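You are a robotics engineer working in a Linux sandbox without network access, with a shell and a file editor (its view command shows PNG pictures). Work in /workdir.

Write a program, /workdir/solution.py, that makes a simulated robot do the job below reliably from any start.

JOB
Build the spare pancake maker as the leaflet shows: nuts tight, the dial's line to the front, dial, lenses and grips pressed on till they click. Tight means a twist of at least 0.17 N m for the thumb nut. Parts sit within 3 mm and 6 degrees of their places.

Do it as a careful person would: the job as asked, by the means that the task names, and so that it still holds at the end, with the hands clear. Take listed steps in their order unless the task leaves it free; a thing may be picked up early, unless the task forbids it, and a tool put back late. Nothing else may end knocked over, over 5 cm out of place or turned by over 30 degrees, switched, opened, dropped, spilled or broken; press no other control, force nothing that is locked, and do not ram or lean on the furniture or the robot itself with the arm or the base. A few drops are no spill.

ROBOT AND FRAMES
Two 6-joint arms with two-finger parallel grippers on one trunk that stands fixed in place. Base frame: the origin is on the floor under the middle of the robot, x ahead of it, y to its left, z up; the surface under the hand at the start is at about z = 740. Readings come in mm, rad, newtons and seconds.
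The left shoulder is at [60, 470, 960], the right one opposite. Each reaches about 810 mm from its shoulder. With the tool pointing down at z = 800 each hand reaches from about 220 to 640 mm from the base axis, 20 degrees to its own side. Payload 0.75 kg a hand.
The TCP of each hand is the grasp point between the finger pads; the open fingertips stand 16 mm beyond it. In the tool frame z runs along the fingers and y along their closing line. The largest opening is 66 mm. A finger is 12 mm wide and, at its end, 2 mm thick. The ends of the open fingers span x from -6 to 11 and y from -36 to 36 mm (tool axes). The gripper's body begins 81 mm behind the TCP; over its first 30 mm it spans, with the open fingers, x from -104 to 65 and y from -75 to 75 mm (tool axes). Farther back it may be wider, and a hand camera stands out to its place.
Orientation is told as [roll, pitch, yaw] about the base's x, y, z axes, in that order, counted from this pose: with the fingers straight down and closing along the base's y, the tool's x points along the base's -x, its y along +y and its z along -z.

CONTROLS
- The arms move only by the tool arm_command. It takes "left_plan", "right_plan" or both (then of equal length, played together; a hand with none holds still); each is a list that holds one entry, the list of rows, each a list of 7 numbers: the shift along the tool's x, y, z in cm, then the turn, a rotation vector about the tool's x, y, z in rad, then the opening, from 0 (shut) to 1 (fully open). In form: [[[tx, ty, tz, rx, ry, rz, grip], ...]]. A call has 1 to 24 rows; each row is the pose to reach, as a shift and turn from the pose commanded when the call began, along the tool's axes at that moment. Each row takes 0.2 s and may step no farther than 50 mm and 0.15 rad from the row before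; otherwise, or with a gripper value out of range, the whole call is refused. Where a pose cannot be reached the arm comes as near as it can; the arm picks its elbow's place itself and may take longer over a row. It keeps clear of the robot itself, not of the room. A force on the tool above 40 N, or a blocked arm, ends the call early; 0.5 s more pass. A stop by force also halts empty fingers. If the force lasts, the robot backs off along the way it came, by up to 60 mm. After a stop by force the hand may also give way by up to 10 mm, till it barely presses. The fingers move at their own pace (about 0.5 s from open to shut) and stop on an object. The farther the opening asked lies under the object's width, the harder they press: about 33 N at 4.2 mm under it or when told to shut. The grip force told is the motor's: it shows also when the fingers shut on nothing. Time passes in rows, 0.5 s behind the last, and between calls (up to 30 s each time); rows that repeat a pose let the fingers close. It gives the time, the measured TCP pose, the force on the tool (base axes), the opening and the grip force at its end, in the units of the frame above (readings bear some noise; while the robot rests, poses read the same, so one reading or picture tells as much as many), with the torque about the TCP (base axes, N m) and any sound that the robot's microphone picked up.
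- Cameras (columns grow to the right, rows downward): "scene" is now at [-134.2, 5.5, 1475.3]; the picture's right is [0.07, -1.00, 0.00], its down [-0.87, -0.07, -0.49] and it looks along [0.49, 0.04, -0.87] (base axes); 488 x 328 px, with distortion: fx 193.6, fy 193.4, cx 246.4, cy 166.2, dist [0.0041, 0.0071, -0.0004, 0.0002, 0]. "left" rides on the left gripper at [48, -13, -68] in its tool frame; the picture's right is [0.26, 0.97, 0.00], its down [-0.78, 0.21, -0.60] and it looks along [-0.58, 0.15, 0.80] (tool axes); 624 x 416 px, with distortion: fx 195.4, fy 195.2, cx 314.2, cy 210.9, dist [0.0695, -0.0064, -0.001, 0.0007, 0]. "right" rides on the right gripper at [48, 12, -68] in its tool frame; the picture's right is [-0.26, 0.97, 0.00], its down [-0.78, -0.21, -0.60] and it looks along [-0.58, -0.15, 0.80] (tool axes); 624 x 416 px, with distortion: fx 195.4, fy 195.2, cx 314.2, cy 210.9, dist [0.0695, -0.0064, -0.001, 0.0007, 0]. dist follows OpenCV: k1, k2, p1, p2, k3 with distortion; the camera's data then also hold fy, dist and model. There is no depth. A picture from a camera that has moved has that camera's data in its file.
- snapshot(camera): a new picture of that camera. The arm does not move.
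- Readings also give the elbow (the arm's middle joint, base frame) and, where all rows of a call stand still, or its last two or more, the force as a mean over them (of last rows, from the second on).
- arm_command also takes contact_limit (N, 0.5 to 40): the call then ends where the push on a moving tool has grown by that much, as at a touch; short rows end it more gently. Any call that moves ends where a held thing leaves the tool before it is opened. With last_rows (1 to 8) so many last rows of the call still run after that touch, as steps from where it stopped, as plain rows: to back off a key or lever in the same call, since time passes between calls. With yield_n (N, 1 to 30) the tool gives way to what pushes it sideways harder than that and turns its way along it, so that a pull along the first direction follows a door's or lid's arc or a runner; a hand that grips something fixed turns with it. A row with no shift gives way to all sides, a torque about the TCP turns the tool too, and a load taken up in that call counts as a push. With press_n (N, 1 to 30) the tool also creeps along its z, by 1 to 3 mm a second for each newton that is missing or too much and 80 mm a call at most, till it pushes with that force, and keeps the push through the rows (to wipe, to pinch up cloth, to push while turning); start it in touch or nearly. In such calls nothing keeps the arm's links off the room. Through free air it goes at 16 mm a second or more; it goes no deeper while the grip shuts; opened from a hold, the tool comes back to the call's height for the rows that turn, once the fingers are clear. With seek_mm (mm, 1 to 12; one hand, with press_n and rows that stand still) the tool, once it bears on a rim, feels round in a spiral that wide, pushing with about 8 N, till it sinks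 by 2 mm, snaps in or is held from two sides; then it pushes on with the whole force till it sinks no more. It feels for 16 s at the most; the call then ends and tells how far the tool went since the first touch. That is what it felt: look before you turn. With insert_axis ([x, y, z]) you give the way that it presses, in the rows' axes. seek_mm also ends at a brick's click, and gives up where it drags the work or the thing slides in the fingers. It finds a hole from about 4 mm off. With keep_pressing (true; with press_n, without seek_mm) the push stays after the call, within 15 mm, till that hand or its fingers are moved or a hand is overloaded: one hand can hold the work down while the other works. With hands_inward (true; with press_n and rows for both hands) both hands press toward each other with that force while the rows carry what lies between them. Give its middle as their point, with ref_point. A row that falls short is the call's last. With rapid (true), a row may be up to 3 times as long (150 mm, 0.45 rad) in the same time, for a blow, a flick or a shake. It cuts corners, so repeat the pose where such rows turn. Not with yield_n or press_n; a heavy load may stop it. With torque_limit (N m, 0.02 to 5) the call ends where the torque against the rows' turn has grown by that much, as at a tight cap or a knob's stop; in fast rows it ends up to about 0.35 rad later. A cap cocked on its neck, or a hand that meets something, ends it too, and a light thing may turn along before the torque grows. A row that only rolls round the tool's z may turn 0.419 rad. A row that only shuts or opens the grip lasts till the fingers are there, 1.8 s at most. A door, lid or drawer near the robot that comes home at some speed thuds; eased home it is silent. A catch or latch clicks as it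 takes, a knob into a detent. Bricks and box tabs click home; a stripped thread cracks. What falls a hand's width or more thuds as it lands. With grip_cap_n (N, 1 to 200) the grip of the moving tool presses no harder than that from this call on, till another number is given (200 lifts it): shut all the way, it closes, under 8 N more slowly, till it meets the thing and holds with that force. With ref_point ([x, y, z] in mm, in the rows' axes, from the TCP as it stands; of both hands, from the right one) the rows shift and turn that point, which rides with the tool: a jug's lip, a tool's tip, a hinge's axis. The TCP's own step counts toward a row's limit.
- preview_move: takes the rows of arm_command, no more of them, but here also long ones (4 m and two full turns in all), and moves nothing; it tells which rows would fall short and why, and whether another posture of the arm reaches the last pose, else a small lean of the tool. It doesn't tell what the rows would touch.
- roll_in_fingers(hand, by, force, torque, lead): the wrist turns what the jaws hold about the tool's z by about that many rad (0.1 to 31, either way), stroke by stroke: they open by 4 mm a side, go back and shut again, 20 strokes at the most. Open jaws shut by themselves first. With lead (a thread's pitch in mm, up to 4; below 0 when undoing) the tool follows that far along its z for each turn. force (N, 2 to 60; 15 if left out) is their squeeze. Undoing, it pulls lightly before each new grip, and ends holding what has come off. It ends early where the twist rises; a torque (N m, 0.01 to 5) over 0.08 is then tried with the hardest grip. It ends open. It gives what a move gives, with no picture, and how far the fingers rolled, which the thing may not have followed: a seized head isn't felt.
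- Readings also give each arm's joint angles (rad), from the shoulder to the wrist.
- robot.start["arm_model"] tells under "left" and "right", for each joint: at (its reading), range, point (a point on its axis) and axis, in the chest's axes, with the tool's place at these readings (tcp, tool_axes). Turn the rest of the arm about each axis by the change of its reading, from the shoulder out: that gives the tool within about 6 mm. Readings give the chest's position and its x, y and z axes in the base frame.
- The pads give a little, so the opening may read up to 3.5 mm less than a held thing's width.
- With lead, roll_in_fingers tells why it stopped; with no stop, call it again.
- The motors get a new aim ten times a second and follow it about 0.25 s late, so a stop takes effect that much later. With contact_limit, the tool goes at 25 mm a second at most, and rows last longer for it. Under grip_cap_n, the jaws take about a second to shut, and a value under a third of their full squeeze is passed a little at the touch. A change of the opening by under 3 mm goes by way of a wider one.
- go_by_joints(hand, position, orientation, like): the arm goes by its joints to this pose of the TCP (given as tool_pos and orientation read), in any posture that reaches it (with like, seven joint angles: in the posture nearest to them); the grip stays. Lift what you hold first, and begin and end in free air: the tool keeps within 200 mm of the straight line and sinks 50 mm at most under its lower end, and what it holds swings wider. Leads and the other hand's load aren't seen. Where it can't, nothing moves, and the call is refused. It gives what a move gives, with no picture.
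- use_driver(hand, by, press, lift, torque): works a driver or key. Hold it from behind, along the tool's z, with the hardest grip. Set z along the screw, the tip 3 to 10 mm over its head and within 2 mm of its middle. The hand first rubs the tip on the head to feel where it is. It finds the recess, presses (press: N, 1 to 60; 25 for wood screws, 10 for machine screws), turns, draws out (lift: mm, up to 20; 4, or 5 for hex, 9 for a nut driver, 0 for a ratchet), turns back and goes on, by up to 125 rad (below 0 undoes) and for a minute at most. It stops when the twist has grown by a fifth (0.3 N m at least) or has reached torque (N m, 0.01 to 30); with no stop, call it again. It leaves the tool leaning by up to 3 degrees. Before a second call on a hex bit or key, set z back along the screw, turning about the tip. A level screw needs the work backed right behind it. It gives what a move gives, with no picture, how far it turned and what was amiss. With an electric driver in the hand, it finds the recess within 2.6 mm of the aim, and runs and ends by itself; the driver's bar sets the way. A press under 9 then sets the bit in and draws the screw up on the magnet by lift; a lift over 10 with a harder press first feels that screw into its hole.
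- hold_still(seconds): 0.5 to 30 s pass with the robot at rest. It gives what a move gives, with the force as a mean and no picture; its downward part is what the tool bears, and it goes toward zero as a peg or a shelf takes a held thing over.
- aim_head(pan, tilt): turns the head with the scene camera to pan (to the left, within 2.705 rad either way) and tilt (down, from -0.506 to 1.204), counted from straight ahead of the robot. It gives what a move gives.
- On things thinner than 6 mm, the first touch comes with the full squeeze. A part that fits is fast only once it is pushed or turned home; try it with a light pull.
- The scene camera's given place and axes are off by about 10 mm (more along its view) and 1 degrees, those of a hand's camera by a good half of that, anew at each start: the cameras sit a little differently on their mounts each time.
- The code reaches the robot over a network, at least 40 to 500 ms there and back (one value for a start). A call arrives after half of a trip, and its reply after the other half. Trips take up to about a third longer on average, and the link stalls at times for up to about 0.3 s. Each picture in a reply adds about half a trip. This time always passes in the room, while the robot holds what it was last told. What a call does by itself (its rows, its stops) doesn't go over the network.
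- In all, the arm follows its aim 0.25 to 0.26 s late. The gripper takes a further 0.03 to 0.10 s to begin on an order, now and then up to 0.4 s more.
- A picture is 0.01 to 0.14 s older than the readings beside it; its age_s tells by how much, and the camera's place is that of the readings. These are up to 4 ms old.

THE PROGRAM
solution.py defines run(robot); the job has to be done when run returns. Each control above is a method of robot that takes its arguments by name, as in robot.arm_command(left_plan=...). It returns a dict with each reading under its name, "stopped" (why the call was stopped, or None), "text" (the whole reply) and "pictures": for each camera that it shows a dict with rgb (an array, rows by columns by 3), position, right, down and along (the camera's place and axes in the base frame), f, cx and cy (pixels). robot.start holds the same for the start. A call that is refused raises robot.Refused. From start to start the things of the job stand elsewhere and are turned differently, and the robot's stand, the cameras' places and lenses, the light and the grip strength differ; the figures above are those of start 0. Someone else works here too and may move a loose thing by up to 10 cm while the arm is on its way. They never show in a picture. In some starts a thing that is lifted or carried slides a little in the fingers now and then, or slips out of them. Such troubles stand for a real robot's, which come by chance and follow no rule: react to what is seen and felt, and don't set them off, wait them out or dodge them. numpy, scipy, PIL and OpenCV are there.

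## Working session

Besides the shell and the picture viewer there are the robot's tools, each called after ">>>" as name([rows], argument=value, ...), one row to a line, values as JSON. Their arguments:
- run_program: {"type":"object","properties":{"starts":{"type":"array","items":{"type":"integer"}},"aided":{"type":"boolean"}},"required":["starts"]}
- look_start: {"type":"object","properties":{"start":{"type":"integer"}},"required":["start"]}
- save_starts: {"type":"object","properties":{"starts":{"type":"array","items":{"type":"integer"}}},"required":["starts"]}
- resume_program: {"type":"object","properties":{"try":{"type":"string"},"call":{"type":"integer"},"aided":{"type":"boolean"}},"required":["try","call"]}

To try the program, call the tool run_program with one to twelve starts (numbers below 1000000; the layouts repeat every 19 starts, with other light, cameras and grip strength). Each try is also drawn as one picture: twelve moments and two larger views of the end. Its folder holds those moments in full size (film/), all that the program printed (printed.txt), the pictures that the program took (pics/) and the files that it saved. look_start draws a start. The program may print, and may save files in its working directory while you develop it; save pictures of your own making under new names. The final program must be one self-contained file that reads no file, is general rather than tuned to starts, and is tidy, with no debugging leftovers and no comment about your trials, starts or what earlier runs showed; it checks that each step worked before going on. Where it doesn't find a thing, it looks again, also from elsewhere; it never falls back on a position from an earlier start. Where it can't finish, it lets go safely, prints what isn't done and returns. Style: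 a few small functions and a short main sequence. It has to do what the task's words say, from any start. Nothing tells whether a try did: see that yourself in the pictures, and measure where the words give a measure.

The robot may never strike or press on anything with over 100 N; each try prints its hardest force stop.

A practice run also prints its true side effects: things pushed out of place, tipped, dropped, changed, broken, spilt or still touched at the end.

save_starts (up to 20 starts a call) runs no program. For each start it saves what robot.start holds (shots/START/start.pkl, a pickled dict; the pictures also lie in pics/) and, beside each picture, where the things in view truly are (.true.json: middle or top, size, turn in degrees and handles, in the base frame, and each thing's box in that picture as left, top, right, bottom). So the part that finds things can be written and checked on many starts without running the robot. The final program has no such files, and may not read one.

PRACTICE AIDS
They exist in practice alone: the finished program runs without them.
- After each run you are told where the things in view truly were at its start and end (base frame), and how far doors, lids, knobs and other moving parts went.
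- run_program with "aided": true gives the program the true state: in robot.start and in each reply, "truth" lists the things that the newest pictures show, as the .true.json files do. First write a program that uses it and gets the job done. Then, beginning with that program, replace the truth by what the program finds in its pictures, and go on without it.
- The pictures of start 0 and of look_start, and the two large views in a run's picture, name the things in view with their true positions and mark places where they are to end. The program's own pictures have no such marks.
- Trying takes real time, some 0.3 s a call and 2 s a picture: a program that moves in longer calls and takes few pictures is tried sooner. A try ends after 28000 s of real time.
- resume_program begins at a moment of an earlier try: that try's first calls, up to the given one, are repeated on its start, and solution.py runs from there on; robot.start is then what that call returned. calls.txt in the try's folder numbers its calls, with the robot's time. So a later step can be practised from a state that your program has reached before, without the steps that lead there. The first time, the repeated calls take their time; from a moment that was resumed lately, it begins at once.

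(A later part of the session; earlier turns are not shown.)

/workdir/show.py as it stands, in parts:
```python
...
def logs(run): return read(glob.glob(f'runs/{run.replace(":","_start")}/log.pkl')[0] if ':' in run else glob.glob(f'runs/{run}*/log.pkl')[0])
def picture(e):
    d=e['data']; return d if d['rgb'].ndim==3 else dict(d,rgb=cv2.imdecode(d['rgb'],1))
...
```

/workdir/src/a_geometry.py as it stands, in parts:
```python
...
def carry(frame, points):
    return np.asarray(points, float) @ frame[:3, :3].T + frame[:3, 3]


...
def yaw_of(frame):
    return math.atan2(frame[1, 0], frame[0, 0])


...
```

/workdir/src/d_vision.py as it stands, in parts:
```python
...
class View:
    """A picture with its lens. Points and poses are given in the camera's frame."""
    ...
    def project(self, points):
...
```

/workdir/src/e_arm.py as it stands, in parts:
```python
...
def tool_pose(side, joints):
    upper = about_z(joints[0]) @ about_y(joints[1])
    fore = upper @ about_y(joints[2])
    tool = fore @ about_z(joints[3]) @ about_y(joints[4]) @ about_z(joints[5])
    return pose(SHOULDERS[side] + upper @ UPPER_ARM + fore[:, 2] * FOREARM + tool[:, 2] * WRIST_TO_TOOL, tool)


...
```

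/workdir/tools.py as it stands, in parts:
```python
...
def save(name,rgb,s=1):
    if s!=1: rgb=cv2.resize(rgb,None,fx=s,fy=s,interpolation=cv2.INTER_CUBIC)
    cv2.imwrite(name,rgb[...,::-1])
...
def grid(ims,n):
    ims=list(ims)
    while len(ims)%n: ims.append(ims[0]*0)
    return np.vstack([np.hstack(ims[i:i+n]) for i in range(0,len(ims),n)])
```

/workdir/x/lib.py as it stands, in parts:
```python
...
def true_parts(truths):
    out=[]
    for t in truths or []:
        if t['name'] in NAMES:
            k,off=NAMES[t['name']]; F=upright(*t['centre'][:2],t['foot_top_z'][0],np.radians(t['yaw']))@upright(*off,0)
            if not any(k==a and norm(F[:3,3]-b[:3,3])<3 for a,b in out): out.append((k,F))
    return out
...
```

```bash
cd /workdir; cat show.py bund.py t18.py t30.py t29.py; cat dev.py | head -60
```

```text
from dev import *
def read(f):
    L=[]; g=open(f,'rb')
    try:
        while True:
            e=pickle.load(g); L+= e if isinstance(e,list) else [e]
    except (EOFError,pickle.UnpicklingError): pass
    return L
def logs(run): return read(glob.glob(f'runs/{run.replace(":","_start")}/log.pkl')[0] if ':' in run else glob.glob(f'runs/{run}*/log.pkl')[0])
def picture(e):
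    d=e['data']; return d if d['rgb'].ndim==3 else dict(d,rgb=cv2.imdecode(d['rgb'],1))
def panel(L,pic,kinds=None,s=3,size=(130,110),on=None,marks=True):
    data=picture([e for e in L if e['tag']=='pic' and e['pic']==pic][0]); S=list({(e['kind'],e.get('held')):e for e in L if e['tag']=='see' and e['pic']==pic}.values())
    v=View(data)
    if S: v.hidden=finger_mask(v,S[0]['mount'],S[0]['opening'])
    im=cv2.resize(data['rgb'],None,fx=s,fy=s,interpolation=cv2.INTER_CUBIC); c=None
    for e in S:
        if kinds and e['kind'] not in kinds: continue
        o=Outline(v,MODELS[e['kind']],e['frame'],[(MODELS[k],F) for k,F in e['others']])
        if not len(o.points): continue
        px=o.pixels(e['frame']); off,cl=o.match(e['frame'],1.5)
        if e['kind']!='housing': c=(px.min(0)+px.max(0))/2
        for p,d,k in zip(px,off,cl):
            if marks: cv2.circle(im,tuple(np.rint(((p+0.5)*s-0.5)*16).astype(int)),14,(0,255,0) if k>0.2 and abs(d)<0.6 else (255,0,255),-1,cv2.LINE_AA,4)
    if c is None: c=np.array([314,230.])
    if size[0]>600: c=np.array([312,208.])
    im=cv2.getRectSubPix(im,(int(size[0]*s),int(size[1]*s)),(float(round(c[0]*s)),float(round(c[1]*s))))[::-1,::-1].copy()
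    cv2.putText(im,str(pic),(3,14),0,0.5,(255,255,0)); return im
if __name__=='__main__':
    L=logs(sys.argv[1]); size=tuple(map(int,os.environ.get('SZ','130,110').split(',')))
    save('v/a.png',grid([panel(L,abs(int(p)),marks=int(p)>0,size=size,s=float(os.environ.get('S',3))) for p in sys.argv[2:]],int(os.environ.get('N',4))))
from show import *
import dev
def records(runs,kind,minq=0.35,maxd=190,step=1,held=None):
    out=[]
    for run in runs:
      for f in glob.glob(f'runs/{run}*/log.pkl'):
        L=read(f); P={e['pic']:e for e in L if e['tag']=='pic'}; L=list({(e['pic'],e['kind'],tuple((e['pred'][:3,3]/8).round())):e for e in L if e['tag']=='see'}.values())
        for e in [e for e in L if e['tag']=='see' and e['kind']==kind and e['q']>minq and norm(e['frame'][:3,3])<maxd and e['pic']>(8 if 'cam' in e else 4) and (held is None or e.get('held',False)==held)][::step]:
            d=picture(P[e['pic']]); v=View(d); v.hidden=finger_mask(v,e['mount'],e['opening'])
            out.append(dict(e,view=v,rgb=d['rgb'],file=f,occ=[(MODELS[k],F) for k,F in e['others'] if norm(F[:3,3]-e['frame'][:3,3])<200]))
    return out
def adjust(make,par,free,R,iters=6,reach=2.5,prior=(1.0,0.01),psig=3.0):
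    par=dict(par); nP=len(free); n=nP+6*len(R); sp0=dev.spaced
    for e in R: e.setdefault('F',e['frame'])
    for it in range(iters):
        A=np.zeros((n,n)); b=np.zeros(n); res=[]
        for k,e in enumerate(R):
            v,F=e['view'],e['F']; rec=[]; sl=slice(nP+6*k,nP+6*k+6)
            S=np.linalg.inv(e['spread']+np.diag([prior[0]**2]*3+[prior[1]**2]*3)); A[sl,sl]+=S; b[sl]-=S@step_between(e['pred'],F)
            def sp1(l): s=sp0(l); rec.append(s); return s
            M=make(par); dev.spaced=sp1; o=Outline(v,M,F,e['occ']); dev.spaced=sp0
            if len(o.points)<10: continue
            r=reach*(1-0.5*it/max(iters-1,1)); off,cl=o.match(F,round(r*2)/2)
            J=np.zeros((len(off),n)); J[:,sl]=(o.motion(F)*o.normal[...,None]).sum(1); px=o.pixels(F)
            for j,name in enumerate(free):
                p2=dict(par); p2[name]+=0.01; M=make(p2); itr=iter(rec); dev.spaced=lambda l:next(itr)
                E=np.vstack([s.edges(inverse(F)[:3,3]) for s in M]); dev.spaced=sp0
                J[:,j]=((v.project(carry(F,E[o.index,:3]))-px)*o.normal).sum(1)/0.01
            w=cl/(1+(off/(0.45*r))**2)**2
            A+=(J.T*w)@J; b+=J.T@(w*off); res.append(np.mean(np.sqrt(cl)*np.exp(-(off/o.slack)**2)))
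        A+=np.diag([1/psig**2]*nP+[0]*(n-nP)); d=np.linalg.solve(A,b)
        for j,name in enumerate(free): par[name]+=d[j]
        for k,e in enumerate(R): e['F']=nudged(e['F'],d[nP+6*k:nP+6*k+6])
    sd=np.sqrt(np.diag(np.linalg.inv(A)))
    print(' '.join(f'{nm}={par[nm]:.2f}({sd[j]:.2f})' for j,nm in enumerate(free))); print('q',np.median([e['q'] for e in R]).round(2),'->',np.percentile(res,[10,50,90]),len(res))
    return par
def draw(M,R,s=3,size=(130,110),at=(0,0,0),n=4,name='v/a.png'):
    ims=[]
    for e in R:
        F=e.get('F',e['frame']); o=Outline(e['view'],M,F,e['occ']); im=cv2.resize(e['rgb'],None,fx=s,fy=s,interpolation=cv2.INTER_CUBIC)
        if len(o.points):
            off,cl=o.match(F,1.5)
            for p,d,k in zip(o.pixels(F),off,cl): cv2.circle(im,tuple(np.rint(((p+0.5)*s-0.5)*16).astype(int)),14,(0,255,0) if k>0.2 and abs(d)<0.6 else (255,0,255),-1,cv2.LINE_AA,4)
        c=e['view'].project(carry(F,at)); ims.append(cv2.getRectSubPix(im,(int(size[0]*s),int(size[1]*s)),(float(round(c[0]*s)),float(round(c[1]*s))))[::-1,::-1])
    save(name,grid(ims,n))
from bund import *
def mk(p): return [Round(CREAM, p['R'], p['f'], p['top'], bore=p['bore']), Round(CREAM, p['bore'], p['f'], p['bf']),
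   box(CREAM, p['pw'], 79, p['f'], p['fl'], (0, p['py'])),
   *frame_of_bars(CREAM, p['cw'], p['cd'], p['ct'], p['fl'], p['rim'], (0, p['y'])),
   *frame_of_bars(BLACK, p['tw'], p['td'], p['wall'], p['fl'], p['srim'], (0, p['y'])),
   *frame_of_bars(BLACK, p['fw'], p['fd'], p['wall'], p['fl'], p['srim'], (p['fx'], p['y'])),
   *[Round(CREAM, p['br'], p['f2'], p['bt'], polar(p['sr'],a+p['sa'])) for a in (225,45)], *[Round(METAL, p['str'], p['bt'], p['st'], polar(p['sr'],a+p['sa'])) for a in (225,45)],
   *[Round(METAL, p['pr'], p['bf'], p['pt'], polar(p['pR'],a+p['pa'])) for a in (90,210,330)],
   box(CREAM, p['kw'], p['kd'], 12, p['kh'], (0, p['ky'])), box(CREAM, p['dw'], p['kd'], p['kh'], p['dh'], (0, p['ky'])),
   *[box(YELLOW, p['yw'], p['kd'], p['kh'], p['kh'], (p['yx'] * s, p['ky'])) for s in SIDES]]
p=dict(R=95,f=6.5,f2=6.5,top=44,bore=90.6,bf=12,pw=115,fl=10,py=-119.2,cw=107.9,cd=55.2,ct=3.45,rim=14.8,y=-125,tw=35.6,td=25.4,wall=3.1,srim=14.8,fw=15.3,fd=27.3,fx=-34.4,br=14.4,bt=44,sr=108,sa=0,pt=32.6,st=58,pr=3.2,pR=45,pa=0,kw=41,kd=12,kh=32.4,ky=-81.6,dw=7,dh=42.6,yw=8,yx=11,str=3)
R=[e for e in records(['011'],'housing',0.5,400) if e['pic']<28][::2]+records(['016'],'housing',0.4,400)
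p=adjust(mk,p,[k for k in p if k not in('R','top')],R,7,2.5,prior=(2,0.01)); draw(mk(p),R[-9:][::2]+R[3:4],2.3,(260,220),(-40,-80,12),3)
from show import *
def tr(e,kind,near):
    T=true_parts(e['truth']); H=[F for k,F in T if k=='housing']; R=[inverse(H[0])@F for k,F in T if k==kind] if H else []
    return min(R,key=lambda F:norm(F[:3,3]-near)) if R else None
for run in sys.argv[1:]:
    L=logs(run); print(run)
    for p in [e for e in L if e['tag']=='pic'][12:]:
        S=[e for e in L if e['tag']=='see' and e['pic']==p['pic'] and e['ok']]; H=[e for e in S if e['kind']=='housing']; O=[e for e in S if e['kind']!='housing']
        if not H or not O or len(O)>2: continue
        H,O=H[-1],O[-1]; v=View(picture(p)); v.hidden=finger_mask(v,H['mount'],H['opening']); R=inverse(H['frame'])@O['frame']; T=tr(p,O['kind'],R[:3,3])
        if T is None or (O['kind']=='cover' and p['pic']%4): continue
        F=[fit(v,MODELS[e['kind']],e['frame'],cam_spread(e['frame'],2,0.01)+np.diag([1,1,1,1e-5,1e-5,1e-5]),[(MODELS[k],G) for k,G in e['others']],8) for e in (H,O)]
        print(p['pic'],O['kind'],'ekf',R[:3,3]-T[:3,3],'freeH',(inverse(F[0].frame)@O['frame'])[:3,3]-T[:3,3],'both',(inverse(F[0].frame)@F[1].frame)[:3,3]-T[:3,3],f"q {H['q']:.2f}>{F[0].quality:.2f} {O['q']:.2f}>{F[1].quality:.2f}")
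from show import *
ims=[]
def pair(data,kind,F,half,px=200):
    v=View(data); c=v.project(carry(F,(0,0,height_of(kind)/2))); w=half*195/F[2,3]
    P=np.stack(np.meshgrid(np.linspace(w,-w,px)+c[0],np.linspace(w,-w,px)+c[1]),-1)
    real=cv2.remap(data['rgb'],P.astype(np.float32),None,cv2.INTER_CUBIC)
    col=first_hit([(MODELS[kind],F)],np.zeros(3),v.rays(P.reshape(-1,2)))[1]
    return np.vstack([real,np.nan_to_num(col,nan=170).reshape(px,px,3).astype(np.uint8)])
if __name__=='__main__':
  for run,kinds in (('016:0',['fuse']),('011:0',[]),('016:2',['shield','fuse']),('016:7',['shield','fuse']),('016:16',['shield','fuse'])):
    if not kinds: continue
    L=logs(run)
    for k in kinds:
        S=sorted([e for e in L if e['tag']=='see' and e['kind']==k and e['q']>0.4],key=lambda e:norm(e['frame'][:3,3]))
        for e in S[:2 if run=='016:0' else 1]:
            d=picture([p for p in L if p['tag']=='pic' and p['pic']==e['pic']][0]); ims.append(pair(d,k,e['frame'],radius_of(k)*1.4)); print(k,norm(e['frame'][:3,3]),e['q'])
  save('v/a.png',grid(ims,7))
import pickle, json, glob, os, sys
exec(''.join(open(f).read() for f in sorted(glob.glob('/workdir/src/[a-y]_*.py'))))
from tools import load, truth, save, grid
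np.set_printoptions(suppress=True,linewidth=200,precision=2)
def overlay(view,rgb,items,s=3,box=None,flip=True):
    im=cv2.resize(rgb,None,fx=s,fy=s,interpolation=cv2.INTER_CUBIC)
    allp=[]
    for k,(solids,frame) in enumerate(items):
        o=Outline(view,solids,frame,[it for j,it in enumerate(items) if j!=k])
        if len(o.points)==0: continue
        px=o.pixels(frame); off,cl=o.match(frame,1.5); allp.append(px)
        for p,d,c in zip(px,off,cl):
            cv2.circle(im,tuple(np.rint(((p+0.5)*s-0.5)*16).astype(int)),14,(0,255,0) if c>0.2 and abs(d)<0.6 else (255,0,255),-1,cv2.LINE_AA,4)
    if box is not None:
        c=np.vstack(allp); c=(c.min(0)+c.max(0))/2 if len(box)==2 else np.array(box[2:])
        im=cv2.getRectSubPix(im,(int(box[0]*s),int(box[1]*s)),(float(round(c[0]*s)),float(round(c[1]*s))))
    return im[::-1,::-1] if flip else im
def readpose(r,h): return pose(r[h+'_tool_pos'],Rotation.from_euler('xyz',r[h+'_orientation']).as_matrix()@np.diag([-1,1,-1]))
def darkmask(L,h):
    m=np.percentile(np.array([e['pic']['rgb'].max(2) for e in L if e['h']==h]),85,axis=0)<95
    return cv2.dilate(cv2.morphologyEx(m.astype(np.uint8),cv2.MORPH_OPEN,np.ones((3,3))),np.ones((7,7)))>0
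def rect(view,frame,z,x0,x1,y0,y1,s,gridstep=10):
    X,Y=np.meshgrid(np.arange(x0,x1,1/s),np.arange(y1,y0,-1/s))
    im=view.colours(view.project(carry(frame,np.stack([X,Y,0*X+z],-1)))).astype(np.uint8).copy()
    for x in range(int(np.ceil(x0/gridstep))*gridstep,int(x1),gridstep):
        for y in range(int(np.ceil(y0/gridstep))*gridstep,int(y1),gridstep):
            cv2.circle(im,(int(round((x-x0)*s)),int(round((y1-y)*s))),2 if x%50==0 and y%50==0 else 1,(255,0,0) if x*y else (0,160,0),-1)
    return im
_sp=spaced
def bundle(make,par,free,views,frames,iters=6,reach=2.0,fixpose=False,priors=None,verbose=True,psig=5.0):
    """adjust model params + per-view poses"""
    global spaced
    par=dict(par); frames=list(frames)
    for it in range(iters):
        rows=[];rhs=[];ws=[]
        nP=len(free); n=nP+6*len(views)
        A=np.zeros((n,n)); b=np.zeros(n); res=[]
        for k,(v,F) in enumerate(zip(views,frames)):
            rec=[]
            def sp1(l): s=_sp(l); rec.append(s); return s
            spaced=sp1; o=Outline(v,make(par),F); spaced=_sp
            if len(o.points)<10: continue
            r=reach*(1-0.5*it/max(iters-1,1)); off,cl=o.match(F,round(r*2)/2)
            J=np.zeros((len(off),n)); J[:,nP+6*k:nP+6*k+6]=(o.motion(F)*o.normal[...,None]).sum(1)
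            px=o.pixels(F)
            for j,name in enumerate(free):
                p2=dict(par); p2[name]+=0.01; itr=iter(rec); spaced=lambda l:next(itr)
                E=np.vstack([s.edges(inverse(F)[:3,3]) for s in make(p2)]); spaced=_sp
                J[:,j]=((v.project(carry(F,E[o.index,:3]))-px)*o.normal).sum(1)/0.01
            w=cl/(1+(off/(0.45*r))**2)**2
            A+=(J.T*w)@J; b+=J.T@(w*off); res.append(np.mean(np.sqrt(cl)*np.exp(-(off/0.9)**2)))
            if priors is not None:
                S=np.linalg.inv(priors[k][1]); sl=slice(nP+6*k,nP+6*k+6); A[sl,sl]+=S; b[sl]-=S@step_between(priors[k][0],F)
        A+=np.diag([1/psig**2]*nP+([1e8]*6 if fixpose else [1e-2]*3+[100]*3)*len(views))
        d=np.linalg.solve(A,b)
        for j,name in enumerate(free): par[name]+=d[j]
        frames=[nudged(F,d[nP+6*k:nP+6*k+6]) for k,F in enumerate(frames)]
    if verbose:
        sd=np.sqrt(np.diag(np.linalg.inv(A)))
        print(' '.join(f'{nm}={par[nm]:.2f}({sd[j]:.2f})' for j,nm in enumerate(free))); print('q',np.array(res))
```

```bash
cd /workdir; grep -n "step 6 shield" runs/018_start7/trace.txt | head; awk '/step 6 shield/{f=1} f' runs/018_start7/trace.txt | cut -c1-220 | head -120
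```

```text
373:[285 p77 583s] #### CALL 285 step 6 shield
431:[349 p94 705s] #### CALL 349 step 6 shield
442:[365 p96 733s] #### CALL 365 step 6 shield
[285 p77 583s] #### CALL 285 step 6 shield
[285 p77 583s] == relay ('nut', 'left', np.float64(3.3), array([324.5,  24.7, 739.9]), '->', array([340., 125., 740.]), 'lean', 0)
[285 p77 583s]  - pick
[285 p77 583s]  - grasp
[288 p78 592s]   see nut ok q=0.81 n=77 chi=4 [ 0.7 -0.9  1. ] [-0.1 -0.1  0.2]
[289 p78 594s]     settle 1 [ -0.9  -0.2 -32.3] -> [-0.   0.2  0.3] [-0.  -0.1 -0.1] bias [ 0.7  2.2 -6.5  2.   3.4 -2.1]
[290 p79 594s]   see nut ok q=0.73 n=81 chi=1 [ 0.1 -0.3  0.1] [0.  0.  0.3]
[290 p79 594s]     settle 0 [ 0.   0.  -1.8] -> [ 0.   0.  -1.8] [ 0.  -0.1  0.2] bias [ 0.7  2.2 -6.5  2.   3.4 -2.1]
[295 p79 603s]     settle 4 [-0.4 -1.5  0.2] -> [0.1 0.4 1.2] [-0.1 -0.3 -0.2] bias [ 0.3  0.4 -6.3 -1.4  0.3 -0.7]
[296 p79 605s]    opening 22.5
[298 p80 607s]   see nut ok q=0.89 n=50 chi=1 [ 0.1 -0.1 -0.6] [-0.4 -0.2 -0. ]
[298 p80 607s]    in hand [ 0.3 -0.3  0.3 -0.7 -0.6 -0.2] 22.5
[298 p80 607s]  - put_down
[300 p81 612s]   see nut ok q=0.84 n=50 chi=0 [ 0.1 -0.1 -0.1] [-0.3 -0.2  0. ]
[301 p81 614s]     settle 1 [ -1.3  -0.6 -21.5] -> [-1.4  0.7 -1. ] [ 0.3  0.1 -0. ] bias [-1.5 -1.1 -2.   0.3 -1.8 -2.9]
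[302 p81 616s]     TAP [-0.5  0.7  0.7]
[302 p81 616s]  - let_go
[306 p82 621s]   see nut ok q=0.80 n=75 chi=1 [-1.   1.   0.2] [ 0.  0. -0.]
[306 p82 621s] == relay ('nut', 'right', np.float64(3.5), array([288.6, -40. , 740.2]), '->', array([ 365., -175.,  740.]), 'lean', 0)
[306 p82 621s]  - pick
[306 p82 621s]  - grasp
[306 p82 621s]  - park
[310 p83 632s]   see nut ok q=0.57 n=82 chi=12 [0.3 2.9 0.8] [ 0.1 -0.   0.1]
[312 p83 636s]     settle 2 [  1.5   2.3 -28.1] -> [-0.5 -0.2  1.6] [-0.1 -0.1 -0.2] bias [ 1.6 -2.9  4.2 -1.5 -1.8  1.4]
[313 p84 636s]   see nut ok q=0.63 n=82 chi=10 [-0.3  1.1  0.6] [-0.1 -0.  -0.1]
[313 p84 636s]     settle 0 [-0.8  0.6 -0. ] -> [-0.8  0.6 -0. ] [-0.2 -0.1 -0.2] bias [ 1.6 -2.9  4.2 -1.5 -1.8  1.4]
[317 p84 643s]     settle 3 [0.8 0.7 0.6] -> [-0.5 -0.4  0.1] [-0.2  0.4  0.2] bias [ 1.3 -2.6  3.6  0.1 -1.6  1. ]
[318 p84 645s]    opening 21.8
[320 p85 647s]   see nut ok q=0.86 n=51 chi=0 [ 0.1 -0.  -0.3] [ 0.4 -0.3  0. ]
[320 p85 647s]    in hand [-0.2 -0.3 -0.3  0.1 -0.   0.2] 21.8
[320 p85 647s]  - put_down
[322 p86 652s]   see nut ok q=0.88 n=50 chi=0 [ 0.2  0.1 -0.3] [ 0.3 -0.3  0. ]
[323 p86 654s]     settle 1 [  0.   -0.  -22.1] -> [0.7 0.3 2.2] [ 0.1 -0.2  0.1] bias [ 1.3 -3.6  0.8 -1.  -3.9  1. ]
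[324 p86 656s]     TAP [-0.6 -0.9 -0.3]
[324 p86 656s]  - let_go
[328 p87 662s]   see nut ok q=0.62 n=81 chi=2 [1.5 1.5 0.5] [ 0.  -0.   0.1]
[328 p87 662s] == drag_housing ('housing', 'left', np.float64(11.7), array([524.5, -23.6, 739.4]), '->', array([405., -30., 740.]), 'lean', 0)
[328 p87 662s]  - grasp
[328 p87 662s]  - park
[332 p88 672s]   see housing ok q=0.78 n=590 chi=20 [2.4 2.4 0. ] [ 0.   0.1 -0. ]
[333 p88 675s]     settle 1 [  4.5  -2.4 -32.8] -> [-0.7 -0.6  1.2] [ 0.3  0.1 -0.1] bias [ 3.4  6.7 -4.5  1.6  6.2  2.7]
[334 p89 675s]   see housing ok q=0.76 n=439 chi=4 [0.2 0.5 0.1] [-0.1  0.1  0. ]
[334 p89 675s]     settle 0 [-0.5 -0.7 -0.5] -> [-0.5 -0.7 -0.5] [ 0.4  0.2 -0. ] bias [ 3.4  6.7 -4.5  1.6  6.2  2.7]
[335 p89 678s]     settle 0 [-0.7 -0.7  0.2] -> [-0.7 -0.7  0.2] [ 0.  -0.2 -0.1] bias [ 2.3  5.7 -3.   2.7  4.9  1.7]
[336 p89 679s]    opening 28.5
[338 p90 682s]   see housing ok q=0.71 n=251 chi=1 [-0.7  1.9 -0.6] [-0.1 -0.   1.1]
[340 p91 685s]   see housing NO q=0.48 n=249 chi=9 [-5.3  7.7 -1.2] [-0.3  0.2  5. ]
[340 p91 685s]   see housing ok q=0.81 n=232 chi=16 [-9.7 11.3 -0.6] [-0.1  0.1  8. ]
[342 p92 689s]   see housing NO q=0.47 n=203 chi=7 [-4.7  7.6 -0.3] [0.  0.  4.7]
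[342 p92 689s]   see housing NO q=0.46 n=215 chi=6 [-4.8  7.7 -0.8] [-0.   0.2  4.8]
[342 p92 689s]   see housing ok q=0.77 n=186 chi=11 [-13.9  14.7  -0.7] [-0.   0.1 10.9]
[344 p93 694s]   see housing NO q=0.44 n=208 chi=7 [-2.6  8.1 -1.1] [-0.1  0.3  4.8]
[344 p93 694s]   see housing ok q=0.51 n=229 chi=18 [-8.1 12.5 -1.5] [-0.1  0.4  8.5]
[346 p94 699s]   see housing NO q=0.33 n=242 chi=1 [ 2.8  1.9 -0.3] [0.1 0.3 0.4]
[346 p94 699s]   see housing NO q=0.34 n=239 chi=1 [ 3.5  1.3 -0.3] [ 0.1  0.2 -0.1]
[346 p94 699s]   see housing NO q=0.35 n=239 chi=1 [ 3.8  1.  -0.4] [ 0.1  0.3 -0.3]
[346 p94 699s] !!!! TROUBLE the housing is not where it was ['run', 'advance', 'move_housing', 'drag_housing', 'track']
[346 p94 699s]  - let_go
[349 p94 705s] #### CALL 349 step 6 shield
[349 p94 705s] == fit_part ('shield', 'left', np.float64(3.8), array([574.1, 221.1, 740.5]), '->', array([ 0. ,  0. , 10.4]), 'lean', 14)
[349 p94 705s]  - pick
[349 p94 705s]  - grasp
[351 p95 710s]   see shield ok q=0.69 n=407 chi=13 [-0.6  2.4  1.1] [0.3 0.  0. ]
[355 p95 718s]     settle 4 [  3.   11.  -33.3] -> [1.1 2.6 0.8] [0.  0.2 0.3] bias [-3.1 -1.6  2.1  1.6  0.5 -2. ]
[356 p96 718s]   see shield ok q=0.61 n=327 chi=3 [-0.4  0.4  0.6] [-0.  0.  0.]
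[357 p96 720s]     settle 1 [ 0.9  2.4 -0.9] -> [2.  1.4 1. ] [-0.2 -0.2  0.2] bias [-2.1 -2.   2.1  1.4  0.5 -1.7]
[361 p96 726s]     settle 3 [2.1 2.  0. ] -> [ 0.1 -0.2 -0.6] [-0.3  0.3  0. ] bias [-0.7  1.7 -2.3  2.8  1.9 -3.3]
[362 p96 728s]  - let_go
[365 p96 733s] !!!! TROUBLE the fingers missed the shield ['run', 'advance', 'fit_part', 'pick', 'grasp']
[365 p96 733s] #### CALL 365 step 6 shield
[365 p96 733s] == fit_part ('shield', 'left', np.float64(3.8), array([573.9, 221.1, 740.5]), '->', array([ 0. ,  0. , 10.4]), 'lean', 14)
[365 p96 733s]  - pick
[365 p96 733s]  - grasp
[367 p97 736s]   see shield ok q=0.69 n=410 chi=5 [-0.8  0.1 -0.3] [0.  0.1 0. ]
[368 p97 739s]     settle 1 [  0.7   0.1 -33.9] -> [ 0.4  0.1 -0.9] [-0.   0.2 -0.1] bias [-0.1  0.2 -3.1  0.6  3.9 -0.1]
[369 p98 739s]   see shield ok q=0.60 n=345 chi=3 [-0.3  0.5  0.5] [ 0. -0.  0.]
[370 p98 741s]     settle 1 [ 0.2  0.2 -2.6] -> [ 0.6 -0.5 -0.6] [-0.3  0.1  0. ] bias [-0.1  0.7 -3.1  0.3  2.9 -0.2]
[371 p98 743s]     settle 0 [0.5 0.4 0.3] -> [0.5 0.4 0.3] [ 0.1 -0.2 -0.1] bias [-0.1  0.1 -2.3  1.3  2.  -0.4]
[372 p98 745s]  - let_go
[375 p98 750s] Traceback (most recent call last):
  File "solution.py", line 1625, in run
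    if advance(bench, steps):
       ~~~~~~~^^^^^^^^^^^^^^
  File "solution.py", line 1721, in adv2
    save_state(spy,b); spy.say('#### CALL',spy.n,'step',LEAFLET.index(steps[0]),steps[0].kind); return adv(b,steps)
                                                                                                       ~~~^^^^^^^^^
  File "solution.py", line 1592, in advance
    fit_part(bench, plan, step)
    ~~~~~~~~^^^^^^^^^^^^^^^^^^^
  File "solution.py", line 1705, in g
    spy.say('==' if name in('fit_part','relay','drag_housing') else ' -',name,*[(x.part.kind,x.hand.side,round(x.cost,1),x.part.frame()[:3,3],'->',x.goal[:3,3],'lean',round(math.degrees(tilt_of(x.grasp)))) for x in a if 
                                                                                                                                                                                                                            
  File "solution.py", line 1519, in fit_part
    pick(bench, plan)
    ~~~~^^^^^^^^^^^^^
  File "solution.py", line 1705, in g
    spy.say('==' if name in('fit_part','relay','drag_housing') else ' -',name,*[(x.part.kind,x.hand.side,round(x.cost,1),x.part.frame()[:3,3],'->',x.goal[:3,3],'lean',round(math.degrees(tilt_of(x.grasp)))) for x in a if 
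                                                                                                                                                                                                                            
  File "solution.py", line 1375, in pick
    grasp(bench, plan)
    ~~~~~^^^^^^^^^^^^^
  File "solution.py", line 1705, in g
    spy.say('==' if name in('fit_part','relay','drag_housing') else ' -',name,*[(x.part.kind,x.hand.side,round(x.cost,1),x.part.frame()[:3,3],'->',x.goal[:3,3],'lean',round(math.degrees(tilt_of(x.grasp)))) for x in a if 
                                                                                                                                                                                                                            
  File "solution.py", line 1365, in grasp
    raise Trouble(f"the fingers missed the {part.kind}")
<run_path>.Trouble: the fingers missed the shield

During handling of the above exception, another exception occurred:

Traceback (most recent call last):
  File "solution.py", line 1754, in run
    try: tweak(spy,G); main(spy)
                       ~~~~^^^^^
  File "solution.py", line 1631, in run
    recover(bench, trouble)
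    ~~~~~~~^^^^^^^^^^^^^^^^
  File "solution.py", line 1764, in rec3
    if n[0]>2: raise SystemError('too many troubles')
               ^^^^^^^^^^^^^^^^^^^^^^^^^^^^^^^^^^^^^^
```

```bash
cd /workdir; export OMP_NUM_THREADS=1; grep -n "opening" runs/018_start7/calls.txt | tail -3; sed -n 358,375p runs/018_start7/calls.txt | cut -c1-300; SZ=624,416 S=1.2 N=2 python show.py 018:7 95 96 -97 -98 93 94
```

```text
358 721.8 s arm_command
359 723.4 s arm_command
360 725.0 s arm_command
361 726.5 s arm_command
362 728.3 s arm_command
363 729.3 s arm_command
364 731.1 s arm_command
365 733.3 s arm_command
366 736.4 s arm_command
367 736.7 s snapshot
368 738.9 s arm_command
369 739.2 s snapshot
370 741.0 s arm_command
371 743.0 s arm_command
372 744.8 s arm_command
373 745.8 s arm_command
374 747.5 s arm_command
375 749.8 s arm_command
```

View /workdir/v/a.png

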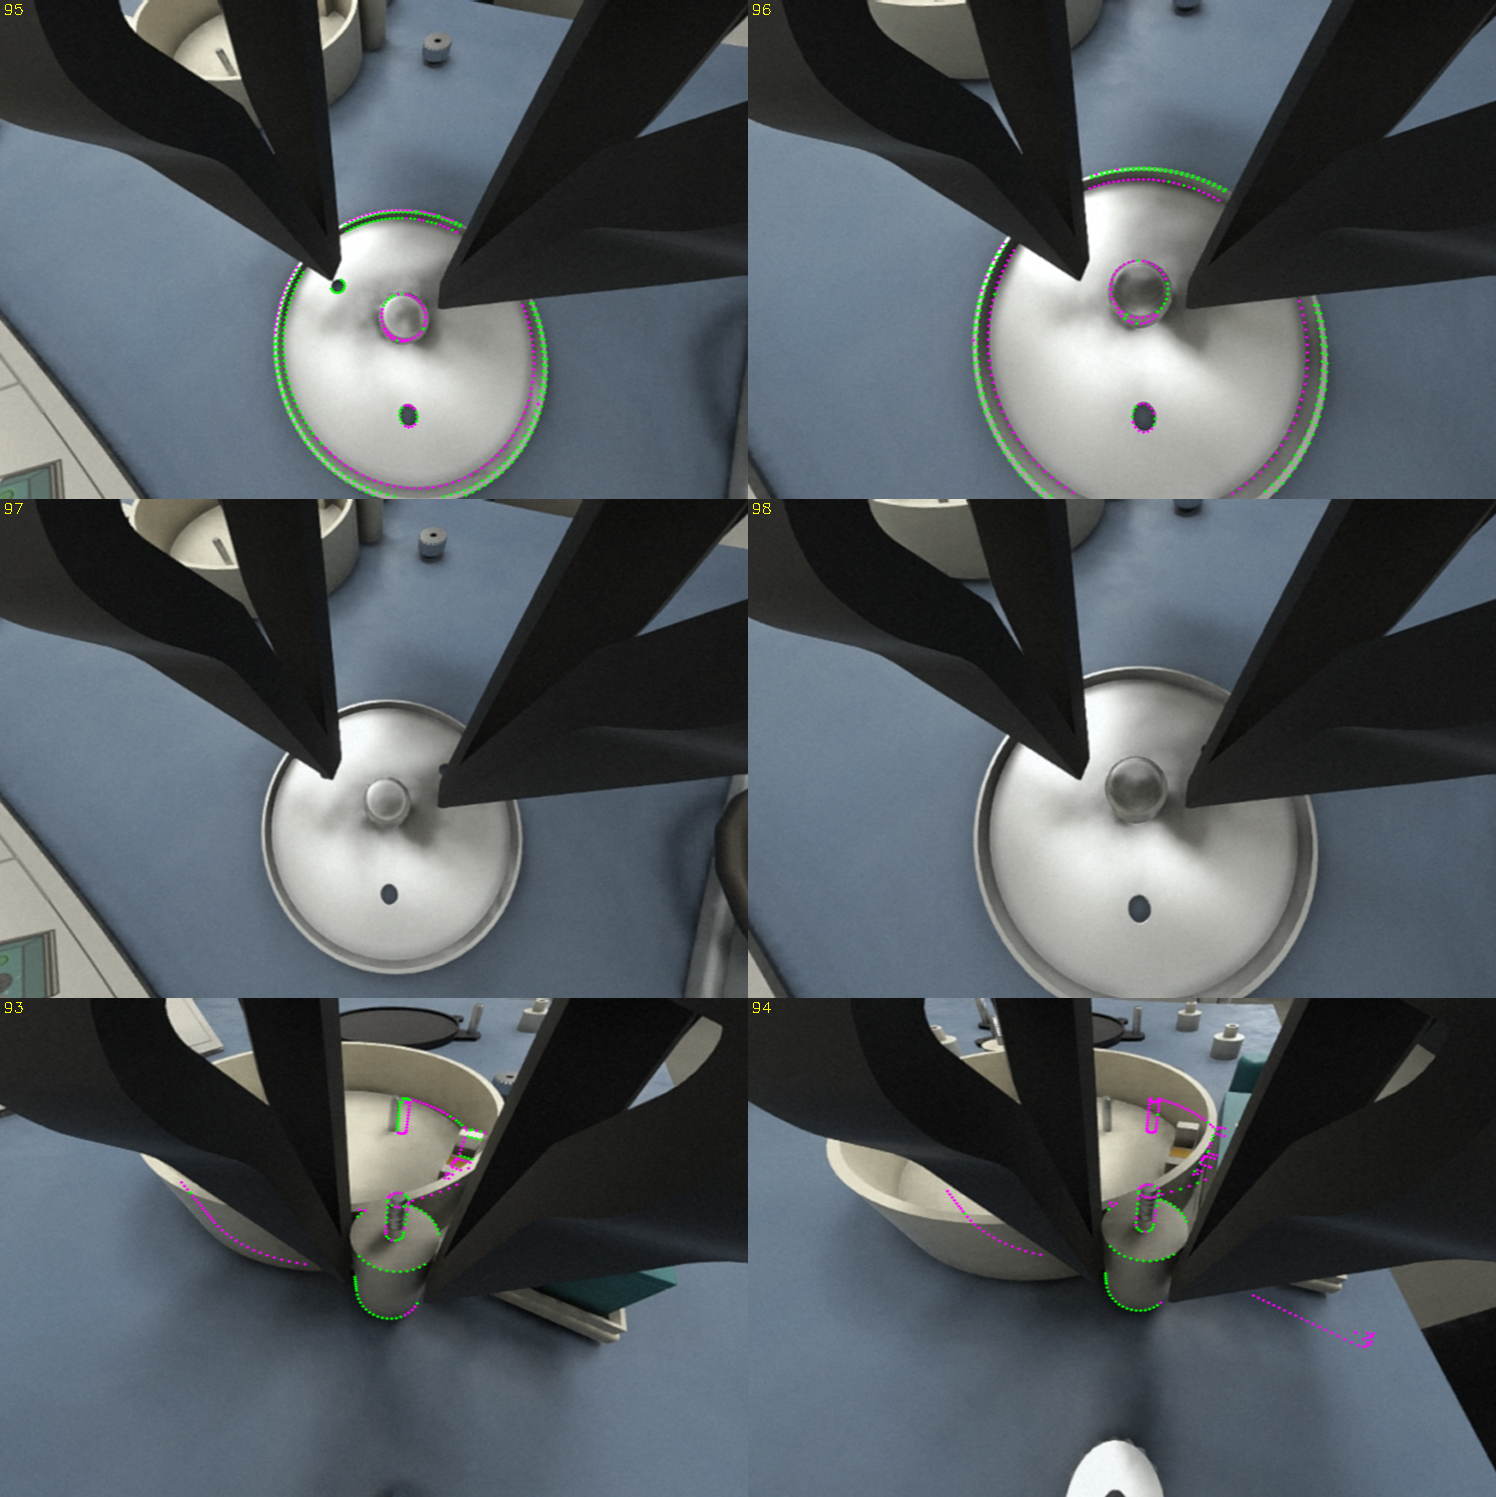

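```bash
cd /workdir; for s in 0 2; do echo == $s; awk '/== drag_housing/{f=1} f{print} /^\[.*\] housing/{f=0}' runs/018_start$s/trace.txt | cut -c1-200 | grep -v settle; done; ls runs/018_start7 | head -40; tail -30 runs/018_start7/printed.txt
```

```text
== 0
[48 p17 107s] == drag_housing ('housing', 'left', np.float64(10.9), array([540.8,  -9. , 739.8]), '->', array([405., -15., 740.]), 'lean', 0)
[48 p17 107s]  - grasp
[48 p17 107s]  - park
[52 p18 116s]   see housing ok q=0.76 n=1205 chi=2 [ 1.1  1.5 -0.3] [ 0.2  0.1 -0. ]
[55 p19 120s]   see housing ok q=0.73 n=1079 chi=1 [0.  0.2 0.2] [ 0.1  0.1 -0. ]
[60 p19 128s]    opening 28.6
[62 p20 130s]   see housing ok q=0.63 n=802 chi=0 [-1.2  1.  -0.3] [0.2 0.2 0.8]
[64 p21 133s]   see housing ok q=0.61 n=736 chi=7 [-5.5  6.8 -0.8] [ 0.3 -0.   4.6]
[66 p22 136s]   see housing ok q=0.51 n=628 chi=11 [-8.5  8.  -0.3] [0.4 0.2 5.5]
[68 p23 139s]   see housing ok q=0.68 n=592 chi=1 [-1.7  2.6 -0.3] [-0.   0.4  2.1]
[70 p24 142s]   see housing ok q=0.67 n=592 chi=1 [-0.6  0.6 -0.8] [0.1 0.3 0.3]
[72 p25 144s]   see housing ok q=0.68 n=599 chi=1 [-0.3 -0.2 -0.6] [-0.1  0.4 -0. ]
[74 p26 146s]   see housing ok q=0.66 n=601 chi=0 [-0.2 -0.1 -0.6] [-0.1  0.3 -0. ]
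[74 p26 146s]  - let_go
[78 p27 150s]   see housing ok q=0.75 n=965 chi=3 [-0.4 -0.2 -0.9] [0.1 0.2 0. ]
[78 p27 150s] housing [402.9 -15.4 739.9] -102.5430925629066 -102.40611215525861
== 2
calls.txt
ck107.pkl
ck136.pkl
ck154.pkl
ck182.pkl
ck229.pkl
ck257.pkl
ck285.pkl
ck349.pkl
ck365.pkl
ck76.pkl
film
film.png
log.pkl
pics
printed.txt
solution.py
trace.txt
the housing is not where it was
the fingers missed the shield
the fingers missed the shield
CRASH SystemError('too many troubles')
```

```bash
cd /workdir; export OMP_NUM_THREADS=1; cat > t31.py <<'E'
from show import *
for run in ('018:0','018:2','018:7'):
    L=logs(run); last=None
    for p in [e for e in L if e['tag']=='pic']:
        H=[F for k,F in true_parts(p['truth']) if k=='housing']
        if H:
            t=[t for t in p['truth'] if 'housing' in t['name']][0]
            cur=(H[0][:3,3].round(0).tolist(),t['yaw'],t['tilt'])
            if cur!=last: print(run,p['pic'],p['h'],cur,round(math.degrees(yaw_of(tool_pose(p['h'],p['joints']))),1),tool_pose(p['h'],p['joints'])[:3,3],p['opening'])
            last=cur
print(p['truth'][0])
E
python t31.py
```

```text
018:0 1 left ([540.0, -14.0, 740.0], -80.0, 0) 164.5 [ 372.61   89.5  1139.78] 65.9
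018:0 20 left ([529.0, -8.0, 740.0], -81.0, 0) 144.0 [443.92  55.18 781.04] 28.6
018:0 21 left ([511.0, -7.0, 740.0], -82.0, 0) 139.3 [425.74  57.57 780.96] 28.3
018:0 22 left ([490.0, -9.0, 740.0], -84.0, 0) 131.1 [407.19  59.47 781.42] 28.1
018:0 23 left ([464.0, -14.0, 740.0], -91.0, 0) 122.3 [390.55  64.31 781.96] 28.1
018:0 24 left ([445.0, -18.0, 740.0], -96.0, 0) 117.2 [377.68  66.21 781.33] 28.1
018:0 25 left ([423.0, -18.0, 740.0], -100.0, 0) 113.8 [361.46  71.62 781.85] 28.1
018:0 26 left ([401.0, -17.0, 740.0], -103.0, 0) 110.6 [345.25  75.02 781.84] 28.1
018:0 33 left ([401.0, -16.0, 740.0], -103.0, 0) 167.7 [287.82  47.04 813.13] 25.8
018:2 1 left ([535.0, 15.0, 740.0], -98.0, 0) 164.8 [ 374.42   89.55 1139.65] 65.9
018:2 35 left ([535.0, 16.0, 740.0], -98.0, 0) 80.9 [417.31  62.12 789.9 ] 53.3
018:2 39 left ([535.0, 15.0, 740.0], -99.0, 0) 80.5 [417.68  62.64 791.61] 53.3
018:2 45 left ([535.0, 16.0, 740.0], -99.0, 0) 79.9 [418.76  64.74 791.05] 53.3
018:2 63 left ([534.0, 16.0, 740.0], -99.0, 0) 79.3 [418.37  63.53 792.1 ] 53.3
018:7 1 left ([532.0, -22.0, 740.0], -94.0, 0) 164.7 [ 372.66   87.88 1141.79] 66.0
018:7 37 left ([531.0, -21.0, 740.0], -94.0, 0) -1.9 [400.29  15.21 813.81] 26.0
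018:7 56 left ([532.0, -22.0, 740.0], -94.0, 0) 86.7 [401.72   8.69 826.  ] 66.0
018:7 90 left ([523.0, -15.0, 740.0], -94.0, 0) 131.6 [451.14  57.28 779.81] 28.5
018:7 91 left ([504.0, -8.0, 740.0], -90.0, 0) 127.8 [425.5   59.85 779.78] 28.2
018:7 92 left ([479.0, -8.0, 740.0], -89.0, 0) 117.6 [398.24  59.03 779.55] 28.5
018:7 93 left ([457.0, -16.0, 740.0], -91.0, 0) 104.1 [377.63  59.01 779.71] 28.2
018:7 94 left ([428.0, -19.0, 740.0], -92.0, 0) 91.8 [350.61  60.65 780.2 ] 26.0
018:7 95 left ([426.0, -19.0, 740.0], -90.0, 0) 19.4 [571.22 206.59 822.04] 38.0
{'name': 'pancake maker housing', 'centre': [394.0, -19.0, 769.0], 'size': [191.0, 254.0, 58.0], 'yaw': -90.0, 'tilt': 0, 'foot_top_z': [740.0, 798.0]}
```

```bash
cd /workdir; export OMP_NUM_THREADS=1
cat > t32.py <<'E'
from show import *
def crop(data,F,half,at,px=330):
    v=View(data); c=v.project(carry(F,at)); w=half*195/carry(F,at)[2]
    P=np.stack(np.meshgrid(np.linspace(w,-w,px)+c[0],np.linspace(w,-w,px)+c[1]),-1)
    return cv2.remap(data['rgb'],P.astype(np.float32),None,cv2.INTER_CUBIC)
ims=[]
for kind,half,at in (('thermostat',32,(0,3,18)),('cover',62,(0,0,18)),('housing',75,(0,-125,10))):
  for run in ('018:0','018:2','018:7'):
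    L=logs(run); S=[e for e in L if e['tag']=='see' and e['kind']==kind and e['pic']>12 and e['q']>0.4]
    if kind=='housing':
        fu=[e['pic'] for e in L if e['tag']=='see' and e['kind']=='fuse' and e['on']=='Part']; th=[e['pic'] for e in L if e['tag']=='see' and e['kind']=='fuse' and e['held']]
        S=[e for e in S if e['pic'] in fu+th]; S=[S[0],S[-1]]
    else:
        A=[e for e in S if not e['held']]; S=[A[1],[e for e in S if e['held']][0]]
    for e in S[:2 if run!='018:2' else 1]:
        ims.append(crop(picture([p for p in L if p['tag']=='pic' and p['pic']==e['pic']][0]),e['frame'],half,at))
save('v/a.png',grid(ims,5))
E
python t32.py
```

```text
(no output)
```

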